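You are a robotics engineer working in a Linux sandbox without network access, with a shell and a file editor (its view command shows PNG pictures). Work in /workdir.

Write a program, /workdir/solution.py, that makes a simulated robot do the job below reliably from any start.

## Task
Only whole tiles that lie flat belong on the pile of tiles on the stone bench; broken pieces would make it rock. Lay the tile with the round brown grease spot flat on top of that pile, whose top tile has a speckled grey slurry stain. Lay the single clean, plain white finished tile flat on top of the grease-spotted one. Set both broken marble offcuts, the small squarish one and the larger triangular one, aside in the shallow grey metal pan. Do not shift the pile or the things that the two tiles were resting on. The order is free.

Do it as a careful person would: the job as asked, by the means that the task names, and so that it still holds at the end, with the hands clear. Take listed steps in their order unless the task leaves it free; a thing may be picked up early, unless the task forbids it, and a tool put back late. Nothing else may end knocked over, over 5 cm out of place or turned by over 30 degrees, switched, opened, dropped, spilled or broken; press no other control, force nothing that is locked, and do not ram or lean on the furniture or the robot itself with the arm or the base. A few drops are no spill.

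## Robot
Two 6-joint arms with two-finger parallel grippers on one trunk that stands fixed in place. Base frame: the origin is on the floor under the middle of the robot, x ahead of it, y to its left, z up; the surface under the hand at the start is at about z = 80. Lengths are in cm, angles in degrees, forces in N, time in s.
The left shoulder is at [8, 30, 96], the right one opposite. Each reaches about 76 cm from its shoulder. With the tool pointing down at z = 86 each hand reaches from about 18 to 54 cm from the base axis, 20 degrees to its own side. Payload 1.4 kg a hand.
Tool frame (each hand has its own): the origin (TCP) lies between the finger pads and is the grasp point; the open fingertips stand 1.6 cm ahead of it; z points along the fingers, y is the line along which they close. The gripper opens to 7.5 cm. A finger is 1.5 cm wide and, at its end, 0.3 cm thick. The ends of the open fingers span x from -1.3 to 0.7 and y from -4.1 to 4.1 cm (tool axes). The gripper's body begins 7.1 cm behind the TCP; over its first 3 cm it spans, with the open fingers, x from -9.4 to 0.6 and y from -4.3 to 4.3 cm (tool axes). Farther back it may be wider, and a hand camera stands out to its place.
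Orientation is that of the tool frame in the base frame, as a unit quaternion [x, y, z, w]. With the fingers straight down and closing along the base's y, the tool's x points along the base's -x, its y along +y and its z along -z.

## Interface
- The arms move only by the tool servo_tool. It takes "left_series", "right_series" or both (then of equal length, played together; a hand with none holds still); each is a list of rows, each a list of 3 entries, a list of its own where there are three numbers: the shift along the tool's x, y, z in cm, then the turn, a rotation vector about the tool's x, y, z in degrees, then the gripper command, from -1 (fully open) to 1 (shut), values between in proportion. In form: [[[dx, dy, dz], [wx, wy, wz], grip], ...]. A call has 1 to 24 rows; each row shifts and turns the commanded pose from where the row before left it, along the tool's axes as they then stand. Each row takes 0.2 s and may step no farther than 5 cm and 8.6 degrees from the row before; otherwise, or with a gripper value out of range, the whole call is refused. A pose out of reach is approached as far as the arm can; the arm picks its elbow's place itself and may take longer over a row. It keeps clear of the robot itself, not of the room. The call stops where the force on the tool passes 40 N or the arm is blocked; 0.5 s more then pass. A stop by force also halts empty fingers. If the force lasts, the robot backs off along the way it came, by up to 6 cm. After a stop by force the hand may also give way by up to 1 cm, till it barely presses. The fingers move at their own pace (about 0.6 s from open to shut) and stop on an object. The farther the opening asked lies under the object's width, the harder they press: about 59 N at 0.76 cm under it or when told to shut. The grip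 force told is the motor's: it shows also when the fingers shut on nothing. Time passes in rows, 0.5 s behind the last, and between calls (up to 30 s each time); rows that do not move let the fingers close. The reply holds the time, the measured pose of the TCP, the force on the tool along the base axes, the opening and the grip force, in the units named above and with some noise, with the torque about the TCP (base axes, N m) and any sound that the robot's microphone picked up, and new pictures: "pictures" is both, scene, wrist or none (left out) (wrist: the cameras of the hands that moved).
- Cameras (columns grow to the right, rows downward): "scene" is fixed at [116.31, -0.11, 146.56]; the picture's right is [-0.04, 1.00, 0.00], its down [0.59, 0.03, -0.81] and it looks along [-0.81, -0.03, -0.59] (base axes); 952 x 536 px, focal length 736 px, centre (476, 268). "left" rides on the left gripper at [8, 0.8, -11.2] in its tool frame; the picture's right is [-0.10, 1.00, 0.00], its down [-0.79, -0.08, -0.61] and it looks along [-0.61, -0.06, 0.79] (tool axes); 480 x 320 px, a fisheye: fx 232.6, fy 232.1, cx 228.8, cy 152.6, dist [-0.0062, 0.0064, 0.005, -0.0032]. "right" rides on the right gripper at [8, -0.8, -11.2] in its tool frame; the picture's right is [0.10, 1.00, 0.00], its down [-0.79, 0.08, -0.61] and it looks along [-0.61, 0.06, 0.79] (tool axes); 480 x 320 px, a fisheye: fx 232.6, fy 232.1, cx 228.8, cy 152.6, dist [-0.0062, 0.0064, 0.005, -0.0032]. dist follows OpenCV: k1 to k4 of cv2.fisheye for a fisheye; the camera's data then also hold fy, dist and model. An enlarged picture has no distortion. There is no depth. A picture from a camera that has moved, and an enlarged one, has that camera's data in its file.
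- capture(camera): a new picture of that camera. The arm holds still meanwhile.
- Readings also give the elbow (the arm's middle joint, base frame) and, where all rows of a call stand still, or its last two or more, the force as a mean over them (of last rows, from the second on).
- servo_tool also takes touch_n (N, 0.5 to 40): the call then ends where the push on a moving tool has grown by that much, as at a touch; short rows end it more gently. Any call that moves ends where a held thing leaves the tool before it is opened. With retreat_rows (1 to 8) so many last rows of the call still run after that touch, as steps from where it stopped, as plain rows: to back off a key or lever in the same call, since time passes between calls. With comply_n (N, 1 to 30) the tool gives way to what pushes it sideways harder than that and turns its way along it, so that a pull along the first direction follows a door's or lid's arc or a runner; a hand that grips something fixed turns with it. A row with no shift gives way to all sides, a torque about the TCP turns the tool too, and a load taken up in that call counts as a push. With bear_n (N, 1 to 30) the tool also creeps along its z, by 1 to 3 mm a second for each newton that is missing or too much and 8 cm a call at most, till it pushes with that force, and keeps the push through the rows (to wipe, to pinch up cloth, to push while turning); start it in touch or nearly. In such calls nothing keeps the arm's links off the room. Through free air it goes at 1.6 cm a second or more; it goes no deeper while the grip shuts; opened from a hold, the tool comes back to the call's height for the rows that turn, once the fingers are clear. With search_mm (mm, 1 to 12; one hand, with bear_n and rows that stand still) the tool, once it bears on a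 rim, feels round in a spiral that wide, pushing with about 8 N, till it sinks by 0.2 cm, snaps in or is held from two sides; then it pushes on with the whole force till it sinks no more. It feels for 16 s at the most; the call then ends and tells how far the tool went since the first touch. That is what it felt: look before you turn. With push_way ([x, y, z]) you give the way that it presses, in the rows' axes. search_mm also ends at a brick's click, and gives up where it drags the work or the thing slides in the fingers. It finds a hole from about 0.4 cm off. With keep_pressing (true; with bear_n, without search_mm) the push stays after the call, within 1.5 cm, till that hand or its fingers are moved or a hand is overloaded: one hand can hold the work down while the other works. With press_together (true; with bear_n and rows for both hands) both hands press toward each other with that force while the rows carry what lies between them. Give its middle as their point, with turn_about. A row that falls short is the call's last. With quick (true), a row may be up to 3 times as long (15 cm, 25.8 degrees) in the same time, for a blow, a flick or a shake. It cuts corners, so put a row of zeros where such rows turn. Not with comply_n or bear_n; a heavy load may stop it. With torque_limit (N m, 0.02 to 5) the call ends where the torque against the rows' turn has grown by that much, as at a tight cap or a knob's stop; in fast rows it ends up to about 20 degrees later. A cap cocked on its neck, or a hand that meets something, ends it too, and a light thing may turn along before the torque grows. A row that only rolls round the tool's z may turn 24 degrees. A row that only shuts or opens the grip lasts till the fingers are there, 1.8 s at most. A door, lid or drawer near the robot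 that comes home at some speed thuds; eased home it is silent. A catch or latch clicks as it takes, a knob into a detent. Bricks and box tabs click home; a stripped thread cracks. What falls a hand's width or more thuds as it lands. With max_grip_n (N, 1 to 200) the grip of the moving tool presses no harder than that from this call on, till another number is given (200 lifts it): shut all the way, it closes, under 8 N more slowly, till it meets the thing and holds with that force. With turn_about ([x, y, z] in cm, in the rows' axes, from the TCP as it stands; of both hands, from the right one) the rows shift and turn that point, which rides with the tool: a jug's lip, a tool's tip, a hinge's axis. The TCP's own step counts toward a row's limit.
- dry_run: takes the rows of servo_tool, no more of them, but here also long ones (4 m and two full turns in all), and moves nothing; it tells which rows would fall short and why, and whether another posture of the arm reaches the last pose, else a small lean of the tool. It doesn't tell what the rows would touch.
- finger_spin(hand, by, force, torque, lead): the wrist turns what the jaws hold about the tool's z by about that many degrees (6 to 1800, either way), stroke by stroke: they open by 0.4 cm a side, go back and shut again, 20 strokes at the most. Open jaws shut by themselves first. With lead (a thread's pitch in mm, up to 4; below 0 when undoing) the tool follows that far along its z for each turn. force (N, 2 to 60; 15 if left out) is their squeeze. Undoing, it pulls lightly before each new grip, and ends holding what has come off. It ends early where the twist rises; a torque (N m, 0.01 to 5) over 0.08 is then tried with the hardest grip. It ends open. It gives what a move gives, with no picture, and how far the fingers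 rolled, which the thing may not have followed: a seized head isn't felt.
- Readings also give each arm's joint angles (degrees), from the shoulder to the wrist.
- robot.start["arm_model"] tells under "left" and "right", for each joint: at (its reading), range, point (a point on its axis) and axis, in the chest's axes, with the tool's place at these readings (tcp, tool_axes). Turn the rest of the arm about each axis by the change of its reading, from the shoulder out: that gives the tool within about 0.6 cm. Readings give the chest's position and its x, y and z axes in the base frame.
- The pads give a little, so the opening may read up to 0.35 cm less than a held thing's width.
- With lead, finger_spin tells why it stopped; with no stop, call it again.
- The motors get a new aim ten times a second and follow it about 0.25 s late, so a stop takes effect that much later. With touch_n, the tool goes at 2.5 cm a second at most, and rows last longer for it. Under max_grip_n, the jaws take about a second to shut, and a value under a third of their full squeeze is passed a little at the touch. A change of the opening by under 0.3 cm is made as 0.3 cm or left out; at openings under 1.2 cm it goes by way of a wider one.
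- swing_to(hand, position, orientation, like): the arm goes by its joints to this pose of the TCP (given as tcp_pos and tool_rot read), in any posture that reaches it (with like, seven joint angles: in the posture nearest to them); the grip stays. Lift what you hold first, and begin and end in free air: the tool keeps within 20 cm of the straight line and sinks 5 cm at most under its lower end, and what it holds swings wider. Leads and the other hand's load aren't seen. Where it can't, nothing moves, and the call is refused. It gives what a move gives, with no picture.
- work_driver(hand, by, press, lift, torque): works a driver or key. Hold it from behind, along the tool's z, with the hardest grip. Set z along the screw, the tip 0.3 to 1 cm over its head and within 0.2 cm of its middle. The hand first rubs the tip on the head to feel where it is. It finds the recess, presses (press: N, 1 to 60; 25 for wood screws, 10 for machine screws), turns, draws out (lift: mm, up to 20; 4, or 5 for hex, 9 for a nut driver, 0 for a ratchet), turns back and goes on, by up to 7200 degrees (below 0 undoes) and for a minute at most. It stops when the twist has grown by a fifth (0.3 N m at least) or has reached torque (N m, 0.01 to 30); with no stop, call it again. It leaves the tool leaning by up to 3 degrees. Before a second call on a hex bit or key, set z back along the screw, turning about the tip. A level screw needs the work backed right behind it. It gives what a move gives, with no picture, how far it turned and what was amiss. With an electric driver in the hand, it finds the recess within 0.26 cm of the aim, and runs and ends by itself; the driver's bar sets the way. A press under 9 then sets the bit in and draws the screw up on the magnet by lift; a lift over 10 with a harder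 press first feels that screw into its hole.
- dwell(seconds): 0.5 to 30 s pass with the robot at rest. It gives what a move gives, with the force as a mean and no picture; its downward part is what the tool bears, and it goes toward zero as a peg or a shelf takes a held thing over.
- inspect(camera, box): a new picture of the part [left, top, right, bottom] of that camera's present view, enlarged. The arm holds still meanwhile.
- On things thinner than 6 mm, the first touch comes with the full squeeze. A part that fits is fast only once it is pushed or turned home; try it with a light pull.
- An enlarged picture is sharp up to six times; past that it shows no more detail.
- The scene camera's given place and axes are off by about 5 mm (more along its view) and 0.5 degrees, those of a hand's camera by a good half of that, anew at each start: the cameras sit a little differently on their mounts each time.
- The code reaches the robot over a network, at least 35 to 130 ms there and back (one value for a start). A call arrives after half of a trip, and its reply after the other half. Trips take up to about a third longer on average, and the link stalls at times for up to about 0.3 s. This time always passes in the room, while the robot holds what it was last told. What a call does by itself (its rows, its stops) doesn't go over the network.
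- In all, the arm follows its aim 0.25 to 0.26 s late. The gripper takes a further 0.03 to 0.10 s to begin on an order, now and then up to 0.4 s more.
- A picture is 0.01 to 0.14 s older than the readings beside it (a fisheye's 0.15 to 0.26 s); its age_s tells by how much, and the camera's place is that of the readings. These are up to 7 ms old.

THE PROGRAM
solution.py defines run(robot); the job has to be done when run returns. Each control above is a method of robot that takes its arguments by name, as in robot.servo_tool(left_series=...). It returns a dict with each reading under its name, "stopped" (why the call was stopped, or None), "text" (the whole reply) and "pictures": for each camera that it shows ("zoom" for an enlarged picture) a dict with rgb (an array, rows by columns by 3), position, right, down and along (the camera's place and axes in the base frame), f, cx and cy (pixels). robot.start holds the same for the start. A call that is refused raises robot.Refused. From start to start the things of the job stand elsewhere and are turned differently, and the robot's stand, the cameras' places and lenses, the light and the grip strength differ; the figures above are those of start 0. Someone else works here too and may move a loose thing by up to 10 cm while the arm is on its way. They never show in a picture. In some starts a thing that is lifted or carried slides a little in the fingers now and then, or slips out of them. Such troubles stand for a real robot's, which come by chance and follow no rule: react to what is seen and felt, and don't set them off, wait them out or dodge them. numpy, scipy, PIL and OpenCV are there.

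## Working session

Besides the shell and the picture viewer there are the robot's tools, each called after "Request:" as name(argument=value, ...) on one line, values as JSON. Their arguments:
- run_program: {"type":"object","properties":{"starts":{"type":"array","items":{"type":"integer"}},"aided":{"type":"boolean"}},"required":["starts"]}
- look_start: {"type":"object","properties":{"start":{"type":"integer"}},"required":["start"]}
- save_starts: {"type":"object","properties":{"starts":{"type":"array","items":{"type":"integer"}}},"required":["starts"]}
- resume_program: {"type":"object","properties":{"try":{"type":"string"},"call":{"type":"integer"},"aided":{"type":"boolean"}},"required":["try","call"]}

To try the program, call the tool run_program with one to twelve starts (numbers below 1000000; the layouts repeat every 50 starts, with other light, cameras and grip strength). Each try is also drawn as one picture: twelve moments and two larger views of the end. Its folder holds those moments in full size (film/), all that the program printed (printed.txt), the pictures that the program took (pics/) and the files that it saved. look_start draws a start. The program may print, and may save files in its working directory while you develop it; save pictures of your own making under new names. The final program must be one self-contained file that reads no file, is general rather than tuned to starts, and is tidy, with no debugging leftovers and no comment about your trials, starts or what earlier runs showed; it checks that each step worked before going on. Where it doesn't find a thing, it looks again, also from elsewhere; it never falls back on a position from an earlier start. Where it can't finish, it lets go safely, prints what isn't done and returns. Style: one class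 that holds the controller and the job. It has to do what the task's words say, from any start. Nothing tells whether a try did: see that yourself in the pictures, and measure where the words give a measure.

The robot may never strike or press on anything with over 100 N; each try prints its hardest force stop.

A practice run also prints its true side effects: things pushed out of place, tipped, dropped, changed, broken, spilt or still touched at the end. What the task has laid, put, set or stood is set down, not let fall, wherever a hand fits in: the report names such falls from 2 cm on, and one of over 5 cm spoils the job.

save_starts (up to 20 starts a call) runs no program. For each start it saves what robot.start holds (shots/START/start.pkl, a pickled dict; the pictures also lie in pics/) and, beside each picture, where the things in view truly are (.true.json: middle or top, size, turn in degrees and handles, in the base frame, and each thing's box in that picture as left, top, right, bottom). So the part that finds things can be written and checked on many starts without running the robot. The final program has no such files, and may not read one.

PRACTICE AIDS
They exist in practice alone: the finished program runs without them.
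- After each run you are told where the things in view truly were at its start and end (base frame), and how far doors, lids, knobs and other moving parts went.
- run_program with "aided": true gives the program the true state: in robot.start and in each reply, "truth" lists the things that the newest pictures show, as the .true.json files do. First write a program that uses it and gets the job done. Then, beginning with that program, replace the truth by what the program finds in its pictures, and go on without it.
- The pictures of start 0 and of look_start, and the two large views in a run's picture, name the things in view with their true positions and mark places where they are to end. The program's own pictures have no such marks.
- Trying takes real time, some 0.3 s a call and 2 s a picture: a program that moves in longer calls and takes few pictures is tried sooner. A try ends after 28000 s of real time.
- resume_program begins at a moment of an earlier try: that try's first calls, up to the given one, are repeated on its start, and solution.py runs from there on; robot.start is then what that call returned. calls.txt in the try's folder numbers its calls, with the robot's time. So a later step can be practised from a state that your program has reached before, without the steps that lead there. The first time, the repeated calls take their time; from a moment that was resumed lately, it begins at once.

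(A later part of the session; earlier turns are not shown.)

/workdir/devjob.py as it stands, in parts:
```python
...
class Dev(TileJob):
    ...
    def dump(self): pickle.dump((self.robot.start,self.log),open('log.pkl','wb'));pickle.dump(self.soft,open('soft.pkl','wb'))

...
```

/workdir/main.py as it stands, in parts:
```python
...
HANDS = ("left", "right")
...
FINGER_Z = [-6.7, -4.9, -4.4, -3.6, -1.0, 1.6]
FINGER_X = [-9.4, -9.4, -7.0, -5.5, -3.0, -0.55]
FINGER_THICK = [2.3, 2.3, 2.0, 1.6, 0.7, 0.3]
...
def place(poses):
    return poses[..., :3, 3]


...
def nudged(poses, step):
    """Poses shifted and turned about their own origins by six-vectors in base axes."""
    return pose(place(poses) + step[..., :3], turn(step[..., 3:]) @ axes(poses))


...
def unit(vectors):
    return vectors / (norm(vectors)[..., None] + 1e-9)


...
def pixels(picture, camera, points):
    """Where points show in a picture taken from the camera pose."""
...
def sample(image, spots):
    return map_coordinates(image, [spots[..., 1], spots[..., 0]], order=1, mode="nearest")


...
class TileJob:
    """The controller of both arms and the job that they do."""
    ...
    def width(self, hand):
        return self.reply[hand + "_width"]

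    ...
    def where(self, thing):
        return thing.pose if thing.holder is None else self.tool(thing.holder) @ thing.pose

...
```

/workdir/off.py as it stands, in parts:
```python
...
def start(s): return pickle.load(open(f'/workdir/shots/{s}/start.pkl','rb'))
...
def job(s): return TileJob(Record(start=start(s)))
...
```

```bash
cd /workdir; cat devjob.py; echo ------; cat devsol.py; echo -----; cat off.py; echo ----; cat q1.py; echo ---; cat rs.sh lg.sh sm.sh; ls shots | wc -l
```

```text
import sys;sys.path.insert(0,'/workdir')
from off import *
import os,traceback,copy
def named(lst):
    d={}
    for t in lst:
        n={'slurry-stained tile':'pile','settling pan':'pan','drying rack':'rack','spare polishing wheel':'wheel'}.get(t['name'],t['name'])
        if n=='marble offcut': n='small offcut' if max(t['size'])<5 else 'triangular offcut'
        d[n]=t
    return d
class Dev(TileJob):
    n=0;calls=0;T={};log=[];draw=True
    def call(self,control,**a):
        self.calls+=1
        if self.calls>700: raise SystemExit('too many calls')
        if not hasattr(self,'cmd'): self.cmd={h:self.reading(h) for h in HANDS};self.soft=[]
        r=super().call(control,**a)
        for h in HANDS:
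            for d,w,g in a.get(h+'_series',[]): self.cmd[h]=self.cmd[h]@pose(d,turn(w))
            if h+'_series' in a: self.soft.append((self.calls,h,self.joints_for(h,self.cmd[h]),self.joints_for(h,self.reading(h)),self.strains(h,self.reading(h))[2],place(self.tool(h))))
        if control in('capture','inspect'):
            if 'truth' in r:
                tr=r['truth'];self.T={**self.T,**named(tr['things'] if isinstance(tr,dict) else tr)}
            self.log.append((control,a,{k:v for k,v in r.items() if k!='text'},self.calls,copy.deepcopy({k:getattr(self,k) for k in('state','doubt','things','arms','stacked','setbacks','T','stains','last_places')})))
        if r.get('stopped'): print('   STOPPED',self.calls,r['stopped'])
        return r
    def err(self,t):
        n={'rack':'rack','wheel':'wheel'}.get(t.kind,t.name)
        if n not in self.T: return ''
        T=self.T[n];w=self.where(t);c=apply(w,np.array([[0,0,-(t.height if t.name!='pile' else 1)/2]]))[0]
        return '%s/%.1f'%(np.round(c-T['centre'],2),(heading(w)+(0 if t.name in OFFCUTS else 90)-T['yaw']+90)%180-90)+(' tilt %.1f/%s'%(np.degrees(np.arccos(min(1,w[2,2]))),T['tilt']) if T['tilt'] or w[2,2]<.9999 else '')
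    def observe(self,view,things,*a,**k):
        things=list(things);before={h:self.tool(h) for h in HANDS}
        sh=super().observe(view,things,*a,**k)
        self.n+=1
        if not sh: return sh
        if self.draw: cv2.imwrite('o%04d_%s.jpg'%(self.calls,view.source),overlay(self,view,[t for t in self.things.values() if t.kind!='pan'],2 if view.source!='scene' else 1))
        print(' obs',self.calls,view.source[0],'' if view.source=='scene' else 'd%.1f'%norm(step_between(before[view.source],self.tool(view.source))[:3]),' | '.join('%s %.2f %s'%(str(t.name)[:4] if t.kind in('marble','offcut') else t.kind,sh[t.name],self.err(t)) for t in things if t.name in sh))
        return sh
    def reach(self,hand,goal,pace=2.,settle=0):
        super().reach(hand,goal,pace,settle)
        print(' reach',hand,'call',self.calls,place(goal),'miss',step_between(goal,self.tool(hand)),'F',self.reply[hand+'_contact_force'],'w',self.width(hand))
    def grip(self,hand,opening,steps=1):
        a=self.tool(hand);super().grip(hand,opening,steps)
        print(' grip',hand,'call',self.calls,opening,'->',self.width(hand),self.reply[hand+'_grip_force'],'moved',step_between(a,self.tool(hand)),'F',self.reply[hand+'_contact_force'])
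    def bear(self,hand,share):
        a=self.tool(hand);r=super().bear(hand,share)
        print(' bear',hand,'call',self.calls,share,'moved',step_between(a,self.tool(hand)),'F',self.reply[hand+'_contact_force'],self.reply[hand+'_grip_force']);return r
    def dump(self): pickle.dump((self.robot.start,self.log),open('log.pkl','wb'));pickle.dump(self.soft,open('soft.pkl','wb'))

    def find_pan(self,views):
        r=super().find_pan(views);print('FIND pan',self.calls,len(views),r,r and self.err(self.things['pan']));return r
    def confirm_pan(self,v):
        r=super().confirm_pan(v);print('FIND confirm pan',self.calls,r,self.err(self.things['pan']));return r
    def find_offcut(self,name,views):
        r=super().find_offcut(name,views);print('FIND',name,self.calls,len(views),r,r and self.err(self.things[name]));return r
    def find_tile(self,name,views):
        r=super().find_tile(name,views);print('FIND',name,self.calls,len(views),r,r and self.err(self.things[name]));return r
    def fit_slab(self,outline,views,near):
        r=super().fit_slab(outline,views,near);print('FIND slab',self.calls,len(outline),'%.3f'%r[0],place(r[1]),r[1][:3,2]);return r
for _n in 'rake_offcut take_tile lay_tile release_tile push_tile take_offcut set_offcut_down review put_back bring'.split():
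    def _w(self,*a,_n=_n,**k):
        print('##',_n,self.calls,'t=%.0f'%self.reply['t'],[getattr(x,'name',x) for x in a if not isinstance(x,np.ndarray)]);return getattr(TileJob,_n)(self,*a,**k)
    setattr(Dev,_n,_w)
def devrun(robot,draw=True):
    sys.stdout=open('dev.txt','w',buffering=1)
    j=Dev(robot);j.draw=draw;t0=time.process_time()
    try: j.work()
    except (Exception,SystemExit): traceback.print_exc(file=sys.stdout)
    print('END calls',j.calls,'t=%.0f'%j.reply['t'],'cpu %.0f'%(time.process_time()-t0))
    j.dump();sys.stdout.close();sys.stdout=sys.__stdout__
    print(''.join(l for l in open('dev.txt') if l.startswith(('Setback','Not done','Done','END','Traceback','   STOP')))[-1200:])

def upgrade(j):
    for t in j.things.values(): t.fallen=getattr(t,'fallen',False)
    j.stains=j.stains or {'pile':.24,TILES[0]:.4,TILES[1]:.04}
def old_stains(st,log):
    j=TileJob(Record(start=st));k=next(i for i,l in enumerate(log) if 'pile' in l[4]['things']);j.__dict__.update(copy.deepcopy(log[k][4]));upgrade(j);views=[]
    for c,a,r,n,d in log[:k]:
        j.reply={**j.reply,**r};views.append(j.view(a['camera'],r['pictures']['zoom' if c=='inspect' else a['camera']]))
    return {n:j.stain(views,j.things[n]) for n in('pile',*TILES)}
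def snap(run,s,call):
    st,log=logged(run,s);j=Dev(Record(start=st));j.draw=False
    for c,a,r,n,d in log:
        if n==call:
            j.__dict__.update(d);j.reply=r;j.calls=n;j.stains=d.get('stains') or old_stains(st,log);upgrade(j)
            return j,j.view(a['camera'],r['pictures']['zoom' if c=='inspect' else a['camera']])

def devresume(robot,run,s,call,review=False,drop=False):
    sys.stdout=open('dev.txt','w',buffering=1)
    j,v=snap(run,s,call);start=j.robot.start;j.draw=True
    if drop: j.last_places={o[0]:o[1] for o in pickle.load(open(f'/workdir/runs/{run:03d}_start{s}/drop.pkl','rb'))[1]}
    class Wrap:
        def __getattr__(s,k): return start if k=='start' else getattr(robot,k)
    j.reply={**j.reply,**robot.start};j.robot=Wrap();j.survey=j.review if review else (lambda:0);t0=time.process_time()
    try: j.work()
    except (Exception,SystemExit): traceback.print_exc(file=sys.stdout)
    print('END calls',j.calls,'t=%.0f'%j.reply['t'],'cpu %.0f'%(time.process_time()-t0))
    j.dump();sys.stdout.close();sys.stdout=sys.__stdout__
    print(''.join(l for l in open('dev.txt') if l.startswith(('Setback','Not done','Done','END','Traceback','   STOP')))[-1200:])
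------
import sys;sys.path.insert(0,'/workdir')
from devjob import *
def run(robot): devrun(robot)
-----
from main import *
import pickle,json,time,sys
np.set_printoptions(precision=int(__import__("os").environ.get("PR",2)),suppress=True,linewidth=170)
def start(s): return pickle.load(open(f'/workdir/shots/{s}/start.pkl','rb'))
def truth(s):
    d={}
    for t in json.load(open(f'/workdir/shots/{s}/pics/000_scene.true.json'))['things']:
        n={'slurry-stained tile':'pile','settling pan':'pan','drying rack':'rack','spare polishing wheel':'wheel'}.get(t['name'],t['name'])
        if n=='marble offcut': n='small offcut' if t['size'][0]<5 else 'triangular offcut'
        d[n]=t
    return d
def job(s): return TileJob(Record(start=start(s)))
def overlay(j,view,things,k=2):
    im=cv2.resize(view.picture['rgb'][:,:,::-1],None,fx=k,fy=k,interpolation=cv2.INTER_CUBIC);cam=j.camera(view.source)
    for t in things:
        rows=j.edge_points(view,t)
        for u in pixels(view.picture,cam,apply(j.where(t),rows[:,0])): cv2.circle(im,tuple(((u+.5)*k*16-8).astype(int)),16,(0,0,255),-1,cv2.LINE_AA,4)
    return im
def inject(j,T,dev=None):
    g=lambda n:pose(T[n]['centre'][:2]+[T[n]['foot_top_z'][1]],turn(T[n]['yaw']*UP))
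    r=pose(rotation=turn(-90*UP));d=dev or [.02,.02,.02,.02,.02,.05]
    for n in('pile','grease-spotted tile','finished tile'):
        j.add_thing(n,'marble',TILE,11. if n=='pile' else 1.,levelled(g(n)@r),d,.49)
    j.add_thing('rack','rack',RACK,7.,g('rack')@r,d);j.add_thing('wheel','wheel',WHEEL,12.5,g('wheel'),d)
    j.add_thing('pan','pan',PAN,2.2,g('pan')@r,d)
def parked(j):
    for h in HANDS:
        p=j.rest_pose(h);j.reply={**j.reply,h+'_tcp_pos':place(p),h+'_tool_rot':Rotation.from_matrix(axes(p)).as_quat()}
def logged(run,s): return pickle.load(open(f'/workdir/runs/{run:03d}_start{s}/log.pkl','rb'))
S8=[2,5,7,8,9,10,12,14,19,25,28,39]
----
from devjob import *
import re
def show(run,s,k=0):
    L=open(f'runs/{run:03d}_start{s}/dev.txt').read().split('\n')
    i=[n for n,l in enumerate(L) if 'did not close on the tri' in l][k]
    print('==',s);print('\n'.join(l[:150] for l in L[i-12:i] if re.search('reach|grip|tria',l)))
    call=[int(l.split()[1]) for l in L[:i] if l.startswith(' obs') and 'tria' in l][-1]
    j,v=snap(run,s,call);t=j.things['triangular offcut'];hand=v.source
    sys.stdout=open('/dev/null','w');j.take_in(v);sys.stdout=sys.__stdout__
    g=np.linalg.inv(t.pose)@j.tool(hand);T=j.T[t.name]
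    print('grip in offcut',place(g),'y axis',g[:3,1],'z',g[:3,2],'truth',T['centre'],T['yaw'])
    st,log=logged(run,s);last=T['centre']
    for c,a,r,n,d in log:
        T2=d['T'].get(t.name)
        if n>call and T2['centre']!=last: print('  then',n,T2['centre'],T2['yaw'],T2['tilt']);break
    im=overlay(j,v,[t],2)
    for p in pixels(v.picture,v.camera,apply(j.tool(hand),j.finger_points(j.width(hand))[:24])): cv2.circle(im,tuple(int(x) for x in p*2),1,(0,255,0),-1)
    return im[100:460,200:760]
ims=[show(*map(int,a.split(','))) for a in sys.argv[1:]]
while len(ims)%2: ims.append(0*ims[0])
cv2.imwrite('p1.png',np.vstack([np.hstack(ims[i:i+2]) for i in range(0,len(ims),2)]))
---
#!/bin/bash
cat > /workdir/solution.py <<E
import sys;sys.path.insert(0,'/workdir')
from devjob import *
def run(robot): devresume(robot,$1)
E
#!/bin/bash
# lg.sh run start [from-pattern]: condensed dev log
cut -c1-${W:-170} /workdir/runs/$1_start$2/dev.txt | awk -v pat="${3:-.}" '$0~pat{p=1} p' | awk '/^## review/{r=1} /^## (take|bri|lay|push|rel|set|put)/{r=0} !r||/^##|FIND|Setb|STOP|Error|File/'
#!/bin/bash
# sm.sh run: one-line digests of the dev logs
for d in /workdir/runs/$1_start*; do echo "${d##*_}: $(grep -c Setback $d/dev.txt) setbacks; $(grep "^ grip.* 0.0 -> " $d/dev.txt | awk '{printf "%s ", $7}') $(tail -2 $d/dev.txt | tr '\n' ' ')"; done
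60
```

```bash
cd /workdir; timeout 200 python q1.py 44,235 44,238 44,207 41,210 2>&1 | tail -70
```

```text
== 235
 reach right call 40 [ 45.02 -36.52  84.02] miss [-0.03 -0.06  0.01 -0.1  -0.2  -0.31] F [-3.0, 0.4, 0.9] w 7.5
 obs 41 r d0.1 tria 0.75 [-0.19 -0.04 -0.07]/-0.2
 reach right call 42 [ 45.05 -36.55  81.98] miss [-0.03 -0.05  0.   -0.05  0.03 -0.26] F [0.5, 0.1, 1.5] w 7.5
 obs 43 r d0.1 tria 0.75 [-0.17 -0.07 -0.09]/-0.2
 reach right call 44 [ 45.07 -36.58  81.96] miss [ 0.05  0.05 -0.03 -0.02 -0.28  0.03] F [-7.2, 0.6, 1.3] w 7.5
 reach right call 45 [ 45.07 -36.58  81.41] miss [ 0.17 -0.06  0.39 -0.19 -0.46 -0.07] F [1.2, 0.0, 4.5] w 7.5
 grip right call 49 4.889999999506061 -> 4.92 0.5 moved [-0.24 -0.15 -0.04 -0.22  0.42  0.14] F [1.6, -0.5, 3.6]
 grip right call 50 0.0 -> 2.28 58.2 moved [-0.02 -0.01  0.    0.04  0.11  0.11] F [-1.4, 0.9, 3.8]
grip in offcut [-0.36  0.89  1.09] y axis [-0.01 -1.   -0.  ] z [ 0.  0. -1.] truth [45.4, -35.6, 80.5] 142.0
  then 58 [43.6, -34.5, 80.5] 118.0 0
== 238
 reach right call 40 [ 43.22 -22.79  84.14] miss [-0.04 -0.07  0.09 -0.11  0.02 -0.04] F [0.1, 0.8, 2.1] w 7.5
 obs 41 r d0.1 tria 1.00 [ 0.8   0.18 -0.01]/-0.5
 reach right call 42 [ 43.24 -22.8   82.12] miss [ 0.03  0.03  0.03 -0.    0.14  0.07] F [-0.8, -0.1, 1.7] w 7.5
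 obs 43 r d0.1 tria 1.00 [ 0.8   0.16 -0.01]/-0.5
 reach right call 45 [ 43.25 -22.81  82.12] miss [-0.07 -0.1  -0.1  -0.18  0.07  0.11] F [-2.8, -0.6, -1.5] w 7.5
 reach right call 46 [ 43.25 -22.81  81.57] miss [ 0.25  0.12  0.37  0.26 -0.69  0.2 ] F [0.6, -0.6, 3.7] w 7.5
 grip right call 50 4.889999999506061 -> 4.91 0.6 moved [-0.21 -0.15 -0.05 -0.45  0.4  -0.07] F [0.5, -1.4, 3.1]
 grip right call 51 0.0 -> 0.0 41.6 moved [ 0.23 -0.   -0.03  0.05 -0.5   0.04] F [-0.7, -1.6, 2.3]
grip in offcut [-0.27  0.88  1.23] y axis [-0. -1. -0.] z [-0.17  0.   -0.99] truth [42.8, -22.2, 80.5] 139.0
  then 59 [29.7, -17.3, 0.5] 69.0 0
== 207
 reach right call 36 [ 38.37 -35.93  91.25] miss [ 0.12  0.06 -0.06 -0.09  0.29 -0.  ] F [1.2, 0.0, -2.2] w 7.5
 obs 37 r d0.1 tria 0.79 [ 0.03 -0.6   0.01]/0.1
 reach right call 39 [ 38.27 -35.92  86.14] miss [ 0.09 -0.05 -0.    0.1  -0.23  0.19] F [-3.0, 1.5, 0.7] w 7.5
 obs 40 r d0.2 tria 0.79 [ 0.1  -0.51 -0.01]/-0.0
 reach right call 43 [ 38.34 -35.82  84.12] miss [ 0.05 -0.06  0.07  0.18 -0.05 -0.16] F [-0.7, 1.2, -2.1] w 7.5
 obs 44 r d0.1 tria 0.79 [ 0.15 -0.46 -0.01]/-0.1
 reach right call 46 [ 38.39 -35.77  82.12] miss [ 0.05  0.06  0.    0.02 -0.13  0.13] F [0.4, -0.6, 2.2] w 7.5
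 obs 47 r d0.2 tria 0.74 [ 0.18 -0.39 -0.01]/-0.1
 reach right call 48 [ 38.42 -35.7   82.12] miss [-0.08 -0.    0.   -0.07  0.17 -0.23] F [-2.7, -1.4, 0.4] w 7.5
 reach right call 49 [ 38.42 -35.7   81.57] miss [ 0.2   0.03  0.24 -0.17 -0.52  0.34] F [-1.2, 1.1, 3.7] w 7.5
 grip right call 53 4.889999999506061 -> 4.88 0.4 moved [-0.19  0.08 -0.03  0.27  0.25 -0.08] F [0.2, 0.0, 4.8]
 grip right call 54 0.0 -> 3.83 49.8 moved [ 0.04 -0.01  0.04 -0.05  0.12 -0.15] F [0.6, -0.3, 3.6]
grip in offcut [-0.94  0.75  1.04] y axis [-0.  1.  0.] z [ 0.18  0.   -0.98] truth [39.4, -35.2, 80.5] 50.0
  then 62 [38.6, -35.5, 80.5] 68.0 0
== 210
 reach right call 41 [ 49.29 -30.01  84.  ] miss [ 0.01 -0.02  0.07 -0.09 -0.48 -0.07] F [0.0, -1.0, 1.6] w 7.49
 obs 42 r d0.1 tria 0.70 [-0.36 -1.4  -0.12]/-0.6
 reach right call 43 [ 49.32 -29.98  81.97] miss [-0.01  0.11 -0.01 -0.01  0.05 -0.07] F [-0.3, -2.0, 1.3] w 7.49
 obs 44 r d0.0 tria 0.36 [-0.35 -1.39 -0.13]/-0.6
 reach right call 45 [ 49.33 -29.97  81.96] miss [-0.   -0.07 -0.02 -0.02  0.05 -0.05] F [-4.6, 0.9, 2.2] w 7.49
 reach right call 46 [ 49.33 -29.97  81.41] miss [ 0.11  0.1   0.14 -0.05 -0.08  0.07] F [0.6, -1.4, 1.8] w 7.49
 grip right call 50 4.889999999506061 -> 4.9 0.1 moved [-0.1  -0.03 -0.17 -0.24  0.23 -0.08] F [-1.2, -0.8, 2.2]
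 grip right call 51 0.0 -> 0.0 42.9 moved [-0.09  0.1  -0.04  0.59  0.28  0.32] F [-1.8, -0.1, 1.7]
grip in offcut [-1.26  0.95  1.04] y axis [ 0.  1. -0.] z [ 0.6 -0.  -0.8] truth [51.1, -29.1, 80.5] 13.0
  then 59 [56.7, -27.6, 80.5] -15.0 0
```

View /workdir/p1.png

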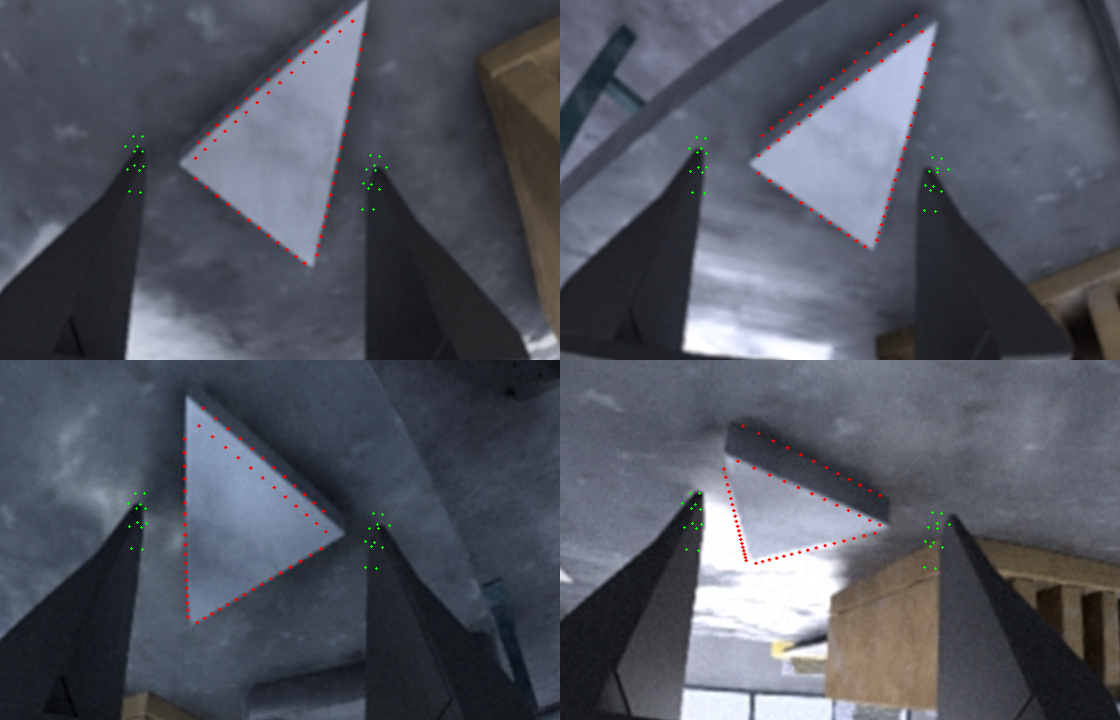

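```bash
cd /workdir; cat > s1.py <<'E'
from off import *
ims=[]
for s,h in ((0,'left'),(5,'right'),(12,'left'),(25,'right')):
    j=job(s);p=start(s)['pictures'][h];im=cv2.resize(p['rgb'][:,:,::-1],None,fx=2,fy=2,interpolation=cv2.INTER_CUBIC)
    im=np.clip(255*(im/255.)**.6,0,255).astype(np.uint8)
    cam=j.arms[h].mount;w=j.width(h)
    z=np.arange(1.6,-6.8,-.4)
    for sd in(-1,1):
        for P,c in((np.c_[np.interp(z,FINGER_Z,FINGER_X),0*z+sd*w/2,z],(0,255,0)),(np.c_[0*z+.6,sd*(w/2+np.interp(z,FINGER_Z,FINGER_THICK)),z],(0,0,255)),(np.c_[0*z+.6,0*z+sd*w/2,z],(255,255,0))):
            for u in pixels(p,cam,P): cv2.circle(im,tuple(((u+.5)*32-8).astype(int)),20,c,-1,cv2.LINE_AA,4)
    print(s,h,place(cam),cam[:3,2],p['f'],p['cx'],p['cy'],w)
    ims.append(im[200:,100:860])
cv2.imwrite('p1.png',np.vstack([np.hstack(ims[:2]),np.hstack(ims[2:])]))
E
timeout 100 python s1.py
```

```text
0 left [  8.06   0.74 -11.28] [-0.61 -0.06  0.79] 232.6 228.8 152.6 7.49
5 right [  8.09  -0.76 -11.2 ] [-0.61  0.06  0.79] 232.6 228.8 152.6 7.5
12 left [  8.07   0.76 -11.24] [-0.61 -0.06  0.79] 232.6 228.8 152.6 7.5
25 right [  8.05  -0.8  -11.18] [-0.61  0.06  0.79] 232.6 228.8 152.6 7.5
```

View /workdir/p1.png

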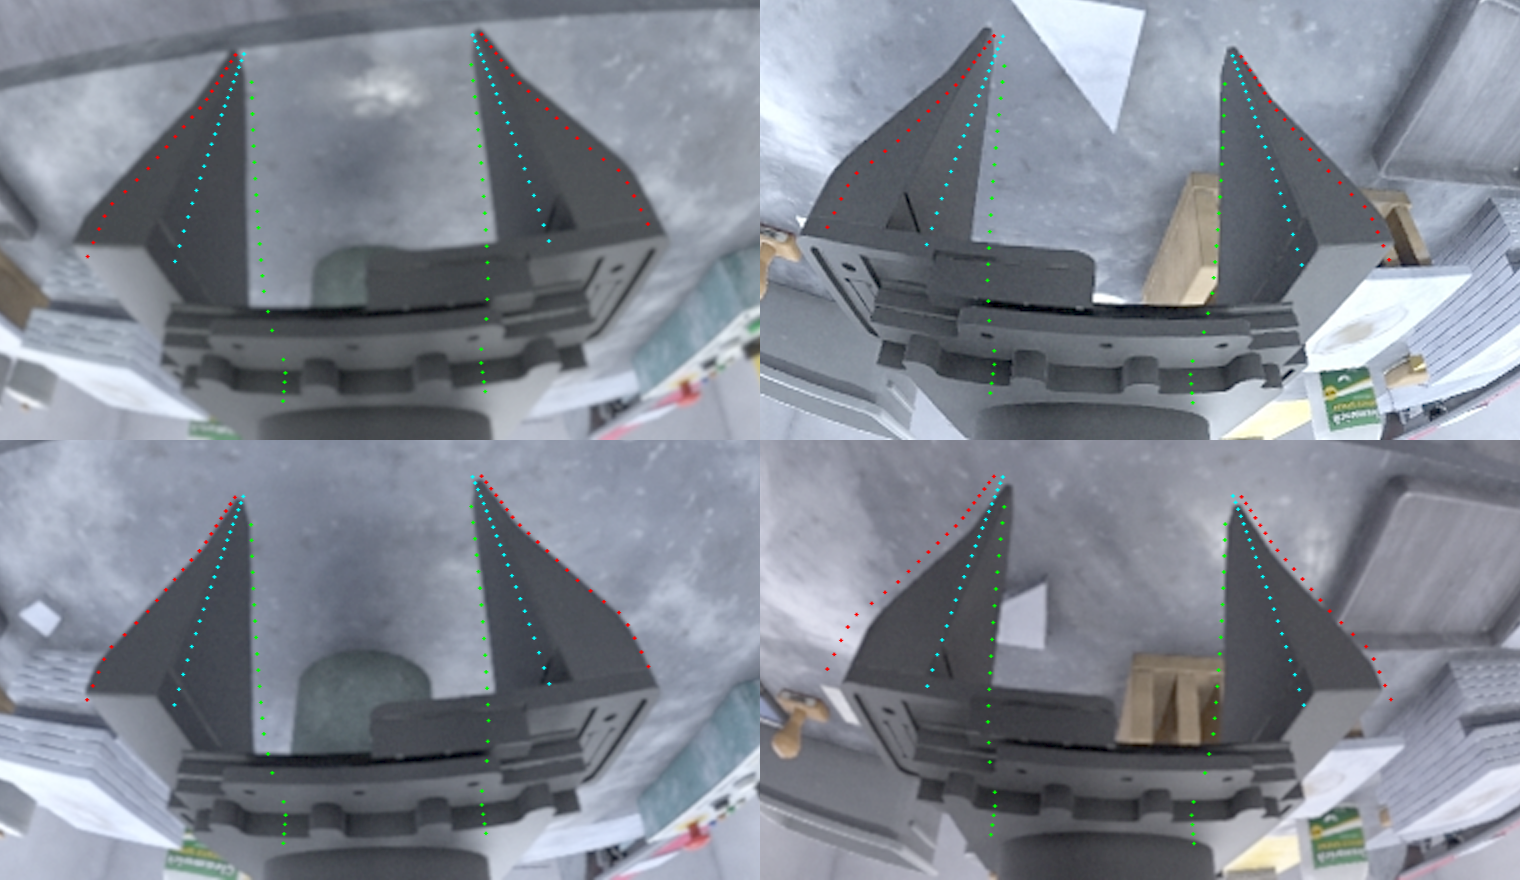

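```bash
cd /workdir; cat > s2.py <<'E'
from off import *
import os
from scipy.optimize import least_squares
S=sorted(int(x) for x in os.listdir('shots') if x.isdigit())
D=[]
for s in S:
    st=start(s);j=TileJob(Record(start=st))
    for h in HANDS:
        p=st['pictures'][h];g=np.log(cv2.GaussianBlur(p['rgb'].astype(np.float32),(0,0),.6).mean(2)+10)
        D.append(Record(s=s,h=h,p=p,g=g,m=j.arms[h].mount,w=j.width(h),e=np.zeros(6)))
print(len(D),np.mean([place(d.m) for d in D if d.h=='left'],0),np.std([place(d.m) for d in D if d.h=='left'],0))
ZO=np.arange(1.2,-6.3,-.3);ZI=np.arange(1.2,-3.3,-.25)
off=np.zeros(len(ZO)+len(ZI))
def model(w,off,sd,dz=0):
    zo,zi=ZO+dz,ZI+dz
    return np.r_[np.c_[0*zo+.6,sd*(w/2+np.interp(zo,FINGER_Z,FINGER_THICK)+off[:len(ZO)]),zo],np.c_[np.interp(zi,FINGER_Z,FINGER_X),sd*(w/2+off[len(ZO):]),zi]]
sg=np.r_[np.ones(len(ZO)),-np.ones(len(ZI))]
def geo(d,e):
    cam=nudged(d.m,e);P=np.r_[model(d.w,off,1),model(d.w,off,-1)];u=pixels(d.p,cam,P)
    al=pixels(d.p,cam,np.r_[model(d.w,off,1,.02),model(d.w,off,-1,.02)])-u
    n=unit(al[:,::-1]*[1,-1]);dy=(pixels(d.p,cam,P+np.r_[sg,-sg][:,None]*[0,.01,0])-u)/.01
    n*=np.sign((n*dy).sum(1))[:,None]
    J=np.stack([((pixels(d.p,nudged(d.m,e+.01*v),P)-u)*n).sum(1)/.01 for v in np.eye(6)],1)
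    return u,n,J,(n*dy).sum(1)*np.r_[sg,sg]
def prof(d,u,n,o):
    L=u[:,None]+o[:,None]*n[:,None];return sample(d.g,L+n[:,None])-sample(d.g,L-n[:,None])
sd=np.array([.3]*3+[.3]*3);rng=np.random.default_rng(0)
for it in range(7):
    R=[]
    for d in D:
        if it in(0,2):
            u,n,J,k=geo(d,d.e*0);o=np.arange(-25,25,.5);m=gaussian_filter1d(np.tanh(np.maximum(prof(d,u,n,o),0)/.2),2,axis=1)
            c=rng.normal(0,1.2,(6000,6))*sd
            for r in(.25,.1,.04):
                ix=np.clip((c@J.T+25)*2+.5,0,99).astype(int);sc=m[np.arange(len(u)),ix].sum(1)/4-((c/sd)**2).sum(1)/2
                b=c[np.argsort(-sc)[:30]];c=np.r_[b,b[rng.integers(30,size=1500)]+rng.normal(0,r,(1500,6))*sd]
            d.e=b[0]
        for win in(3.,2.,2.):
            u,n,J,k=geo(d,d.e);o=np.arange(-win,win+.01,.1);pr=prof(d,u,n,o);ix=pr.argmax(1);r=o[ix];ok=(pr.max(1)>.12)&(ix>0)&(ix<len(o)-1)
            x=np.zeros(6)
            for _ in range(4):
                wt=ok/(1+((r-J@x)/.5)**2)/(4*.3**2);x=np.linalg.solve(np.diag(sd**-2)+(J.T*wt)@J,(J.T*wt)@r-d.e/sd**2)
            d.e=d.e+x
        d.ok=ok.mean();R.append(np.where(ok,(r-J@x),np.nan));d.k=k;d.J=J
    R=np.array(R);E=np.array([d.e for d in D]);N=len(off)
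    K=np.array([d.k for d in D])
    # gauge: remove the mean mount error (mirrored for the right hand)
    mir=np.array([[1,1,1,1,1,1] if d.h=='left' else [1,-1,1,-1,1,-1] for d in D]);mean=(E*mir).mean(0)
    G=np.array([d.J@(mean*m) for d,m in zip(D,mir)])
    T=(R+G)/K
    off=off+np.nanmedian(np.r_[T[:,:N],T[:,N:]],0)
    for d,m in zip(D,mir): d.e=d.e-mean*m
    print(it,'mean',mean,'sd',E.std(0),'res',np.nanmedian(np.abs(R)),'ok',np.mean([d.ok for d in D]),min(d.ok for d in D))
print('outer z',ZO);print('thick',np.interp(ZO,FINGER_Z,FINGER_THICK)+off[:len(ZO)]);print('inner z',ZI);print('dy',off[len(ZO):])
for h in HANDS:
    r=np.nanmedian(R[[d.h==h for d in D]],0);print(h,'+y',r[:N]);print(h,'-y',r[N:])
pickle.dump([(d.s,d.h,d.e) for d in D],open('mounts.pkl','wb'))
E
timeout 550 python s2.py
```

```text
120 [  8.     0.79 -11.25] [0.04 0.04 0.02]
0 mean [-0.14  0.03  0.23  0.21  0.53 -0.04] sd [0.21 0.17 0.23 0.25 0.1  0.07] res 0.5633301135847122 ok 0.8141472868217056 0.5813953488372093
1 mean [-0.02  0.01 -0.04  0.04  0.17  0.02] sd [0.23 0.17 0.28 0.14 0.14 0.09] res 0.1952178913219962 ok 0.8945736434108528 0.813953488372093
2 mean [ 0.    0.    0.01  0.04 -0.02 -0.02] sd [0.23 0.16 0.28 0.15 0.13 0.1 ] res 0.14680857998761065 ok 0.906201550387597 0.813953488372093
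3 mean [-0.   -0.   -0.    0.02  0.01 -0.04] sd [0.23 0.16 0.28 0.14 0.13 0.11] res 0.11498781801678457 ok 0.900968992248062 0.813953488372093
4 mean [-0.   -0.01  0.    0.01  0.01 -0.04] sd [0.23 0.16 0.28 0.14 0.13 0.11] res 0.11356978310165322 ok 0.8997093023255814 0.813953488372093
5 mean [-0.   -0.01 -0.    0.01  0.01 -0.05] sd [0.23 0.16 0.28 0.14 0.13 0.11] res 0.11456698853795878 ok 0.8991279069767444 0.813953488372093
6 mean [-0.   -0.01 -0.    0.01  0.01 -0.05] sd [0.23 0.16 0.28 0.14 0.13 0.11] res 0.11287286237761232 ok 0.8995155038759691 0.813953488372093
outer z [ 1.2  0.9  0.6  0.3 -0.  -0.3 -0.6 -0.9 -1.2 -1.5 -1.8 -2.1 -2.4 -2.7 -3.  -3.3 -3.6 -3.9 -4.2 -4.5 -4.8 -5.1 -5.4 -5.7 -6. ]
thick [0.26 0.32 0.37 0.43 0.48 0.54 0.59 0.64 0.7  0.8  0.93 1.06 1.18 1.31 1.43 1.56 1.69 1.81 1.94 2.06 2.18 2.27 2.44 2.3  2.3 ]
inner z [ 1.2   0.95  0.7   0.45  0.2  -0.05 -0.3  -0.55 -0.8  -1.05 -1.3  -1.55 -1.8  -2.05 -2.3  -2.55 -2.8  -3.05]
dy [ 0.05  0.06  0.05  0.06  0.06  0.08  0.1   0.11  0.13  0.15  0.17  0.19  0.21  0.23  0.24  0.26 -0.03  0.01]
left +y [ 0.1   0.09  0.1   0.1   0.09  0.1   0.09  0.09  0.08  0.09  0.05  0.01  0.09  0.09  0.01  0.06  0.09  0.01  0.    0.1  -0.03 -0.2  -1.89  0.02 -0.02  0.05  0.1  -0.
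  0.01  0.1   0.09 -0.    0.01  0.1   0.09  0.05  0.2   0.12  0.2   0.11  0.1   0.4  -0.  ]
left -y [-0.01 -0.1  -0.05 -0.1  -0.1  -0.1  -0.1  -0.1  -0.08 -0.09  0.02 -0.01 -0.01 -0.02 -0.07 -0.05 -0.06 -0.05 -0.09 -0.03  0.02  0.5  -0.03  1.82  1.75 -0.    0.03  0.01
 -0.   -0.05 -0.09 -0.02 -0.05 -0.05 -0.01 -0.1  -0.1  -0.1  -0.1  -0.18 -0.2    nan   nan]
right +y [-0.1  -0.1  -0.1  -0.1  -0.09 -0.1  -0.1  -0.09 -0.08 -0.01 -0.09 -0.08 -0.01 -0.09  0.01 -0.01  0.01  0.1   0.01  0.02  0.02  0.48 -0.01   nan  1.76 -0.23 -0.16 -0.02
 -0.03 -0.09 -0.03 -0.   -0.02 -0.01 -0.   -0.01 -0.09 -0.09 -0.07 -0.14 -0.    0.3  -0.2 ]
right -y [ 0.09  0.09  0.11  0.09  0.1   0.1   0.1   0.1   0.1   0.01  0.09  0.06  0.01  0.05  0.01  0.01  0.    0.   -0.01 -0.01 -0.1  -0.21   nan -0.04 -0.    0.1  -0.    0.1
  0.01  0.06  0.1   0.1   0.06 -0.01  0.05  0.11 -0.    0.2   0.11 -0.09  0.05   nan  0.01]/workdir/s2.py:56: RuntimeWarning: All-NaN slice encountered
  r=np.nanmedian(R[[d.h==h for d in D]],0);print(h,'+y',r[:N]);print(h,'-y',r[N:])
```

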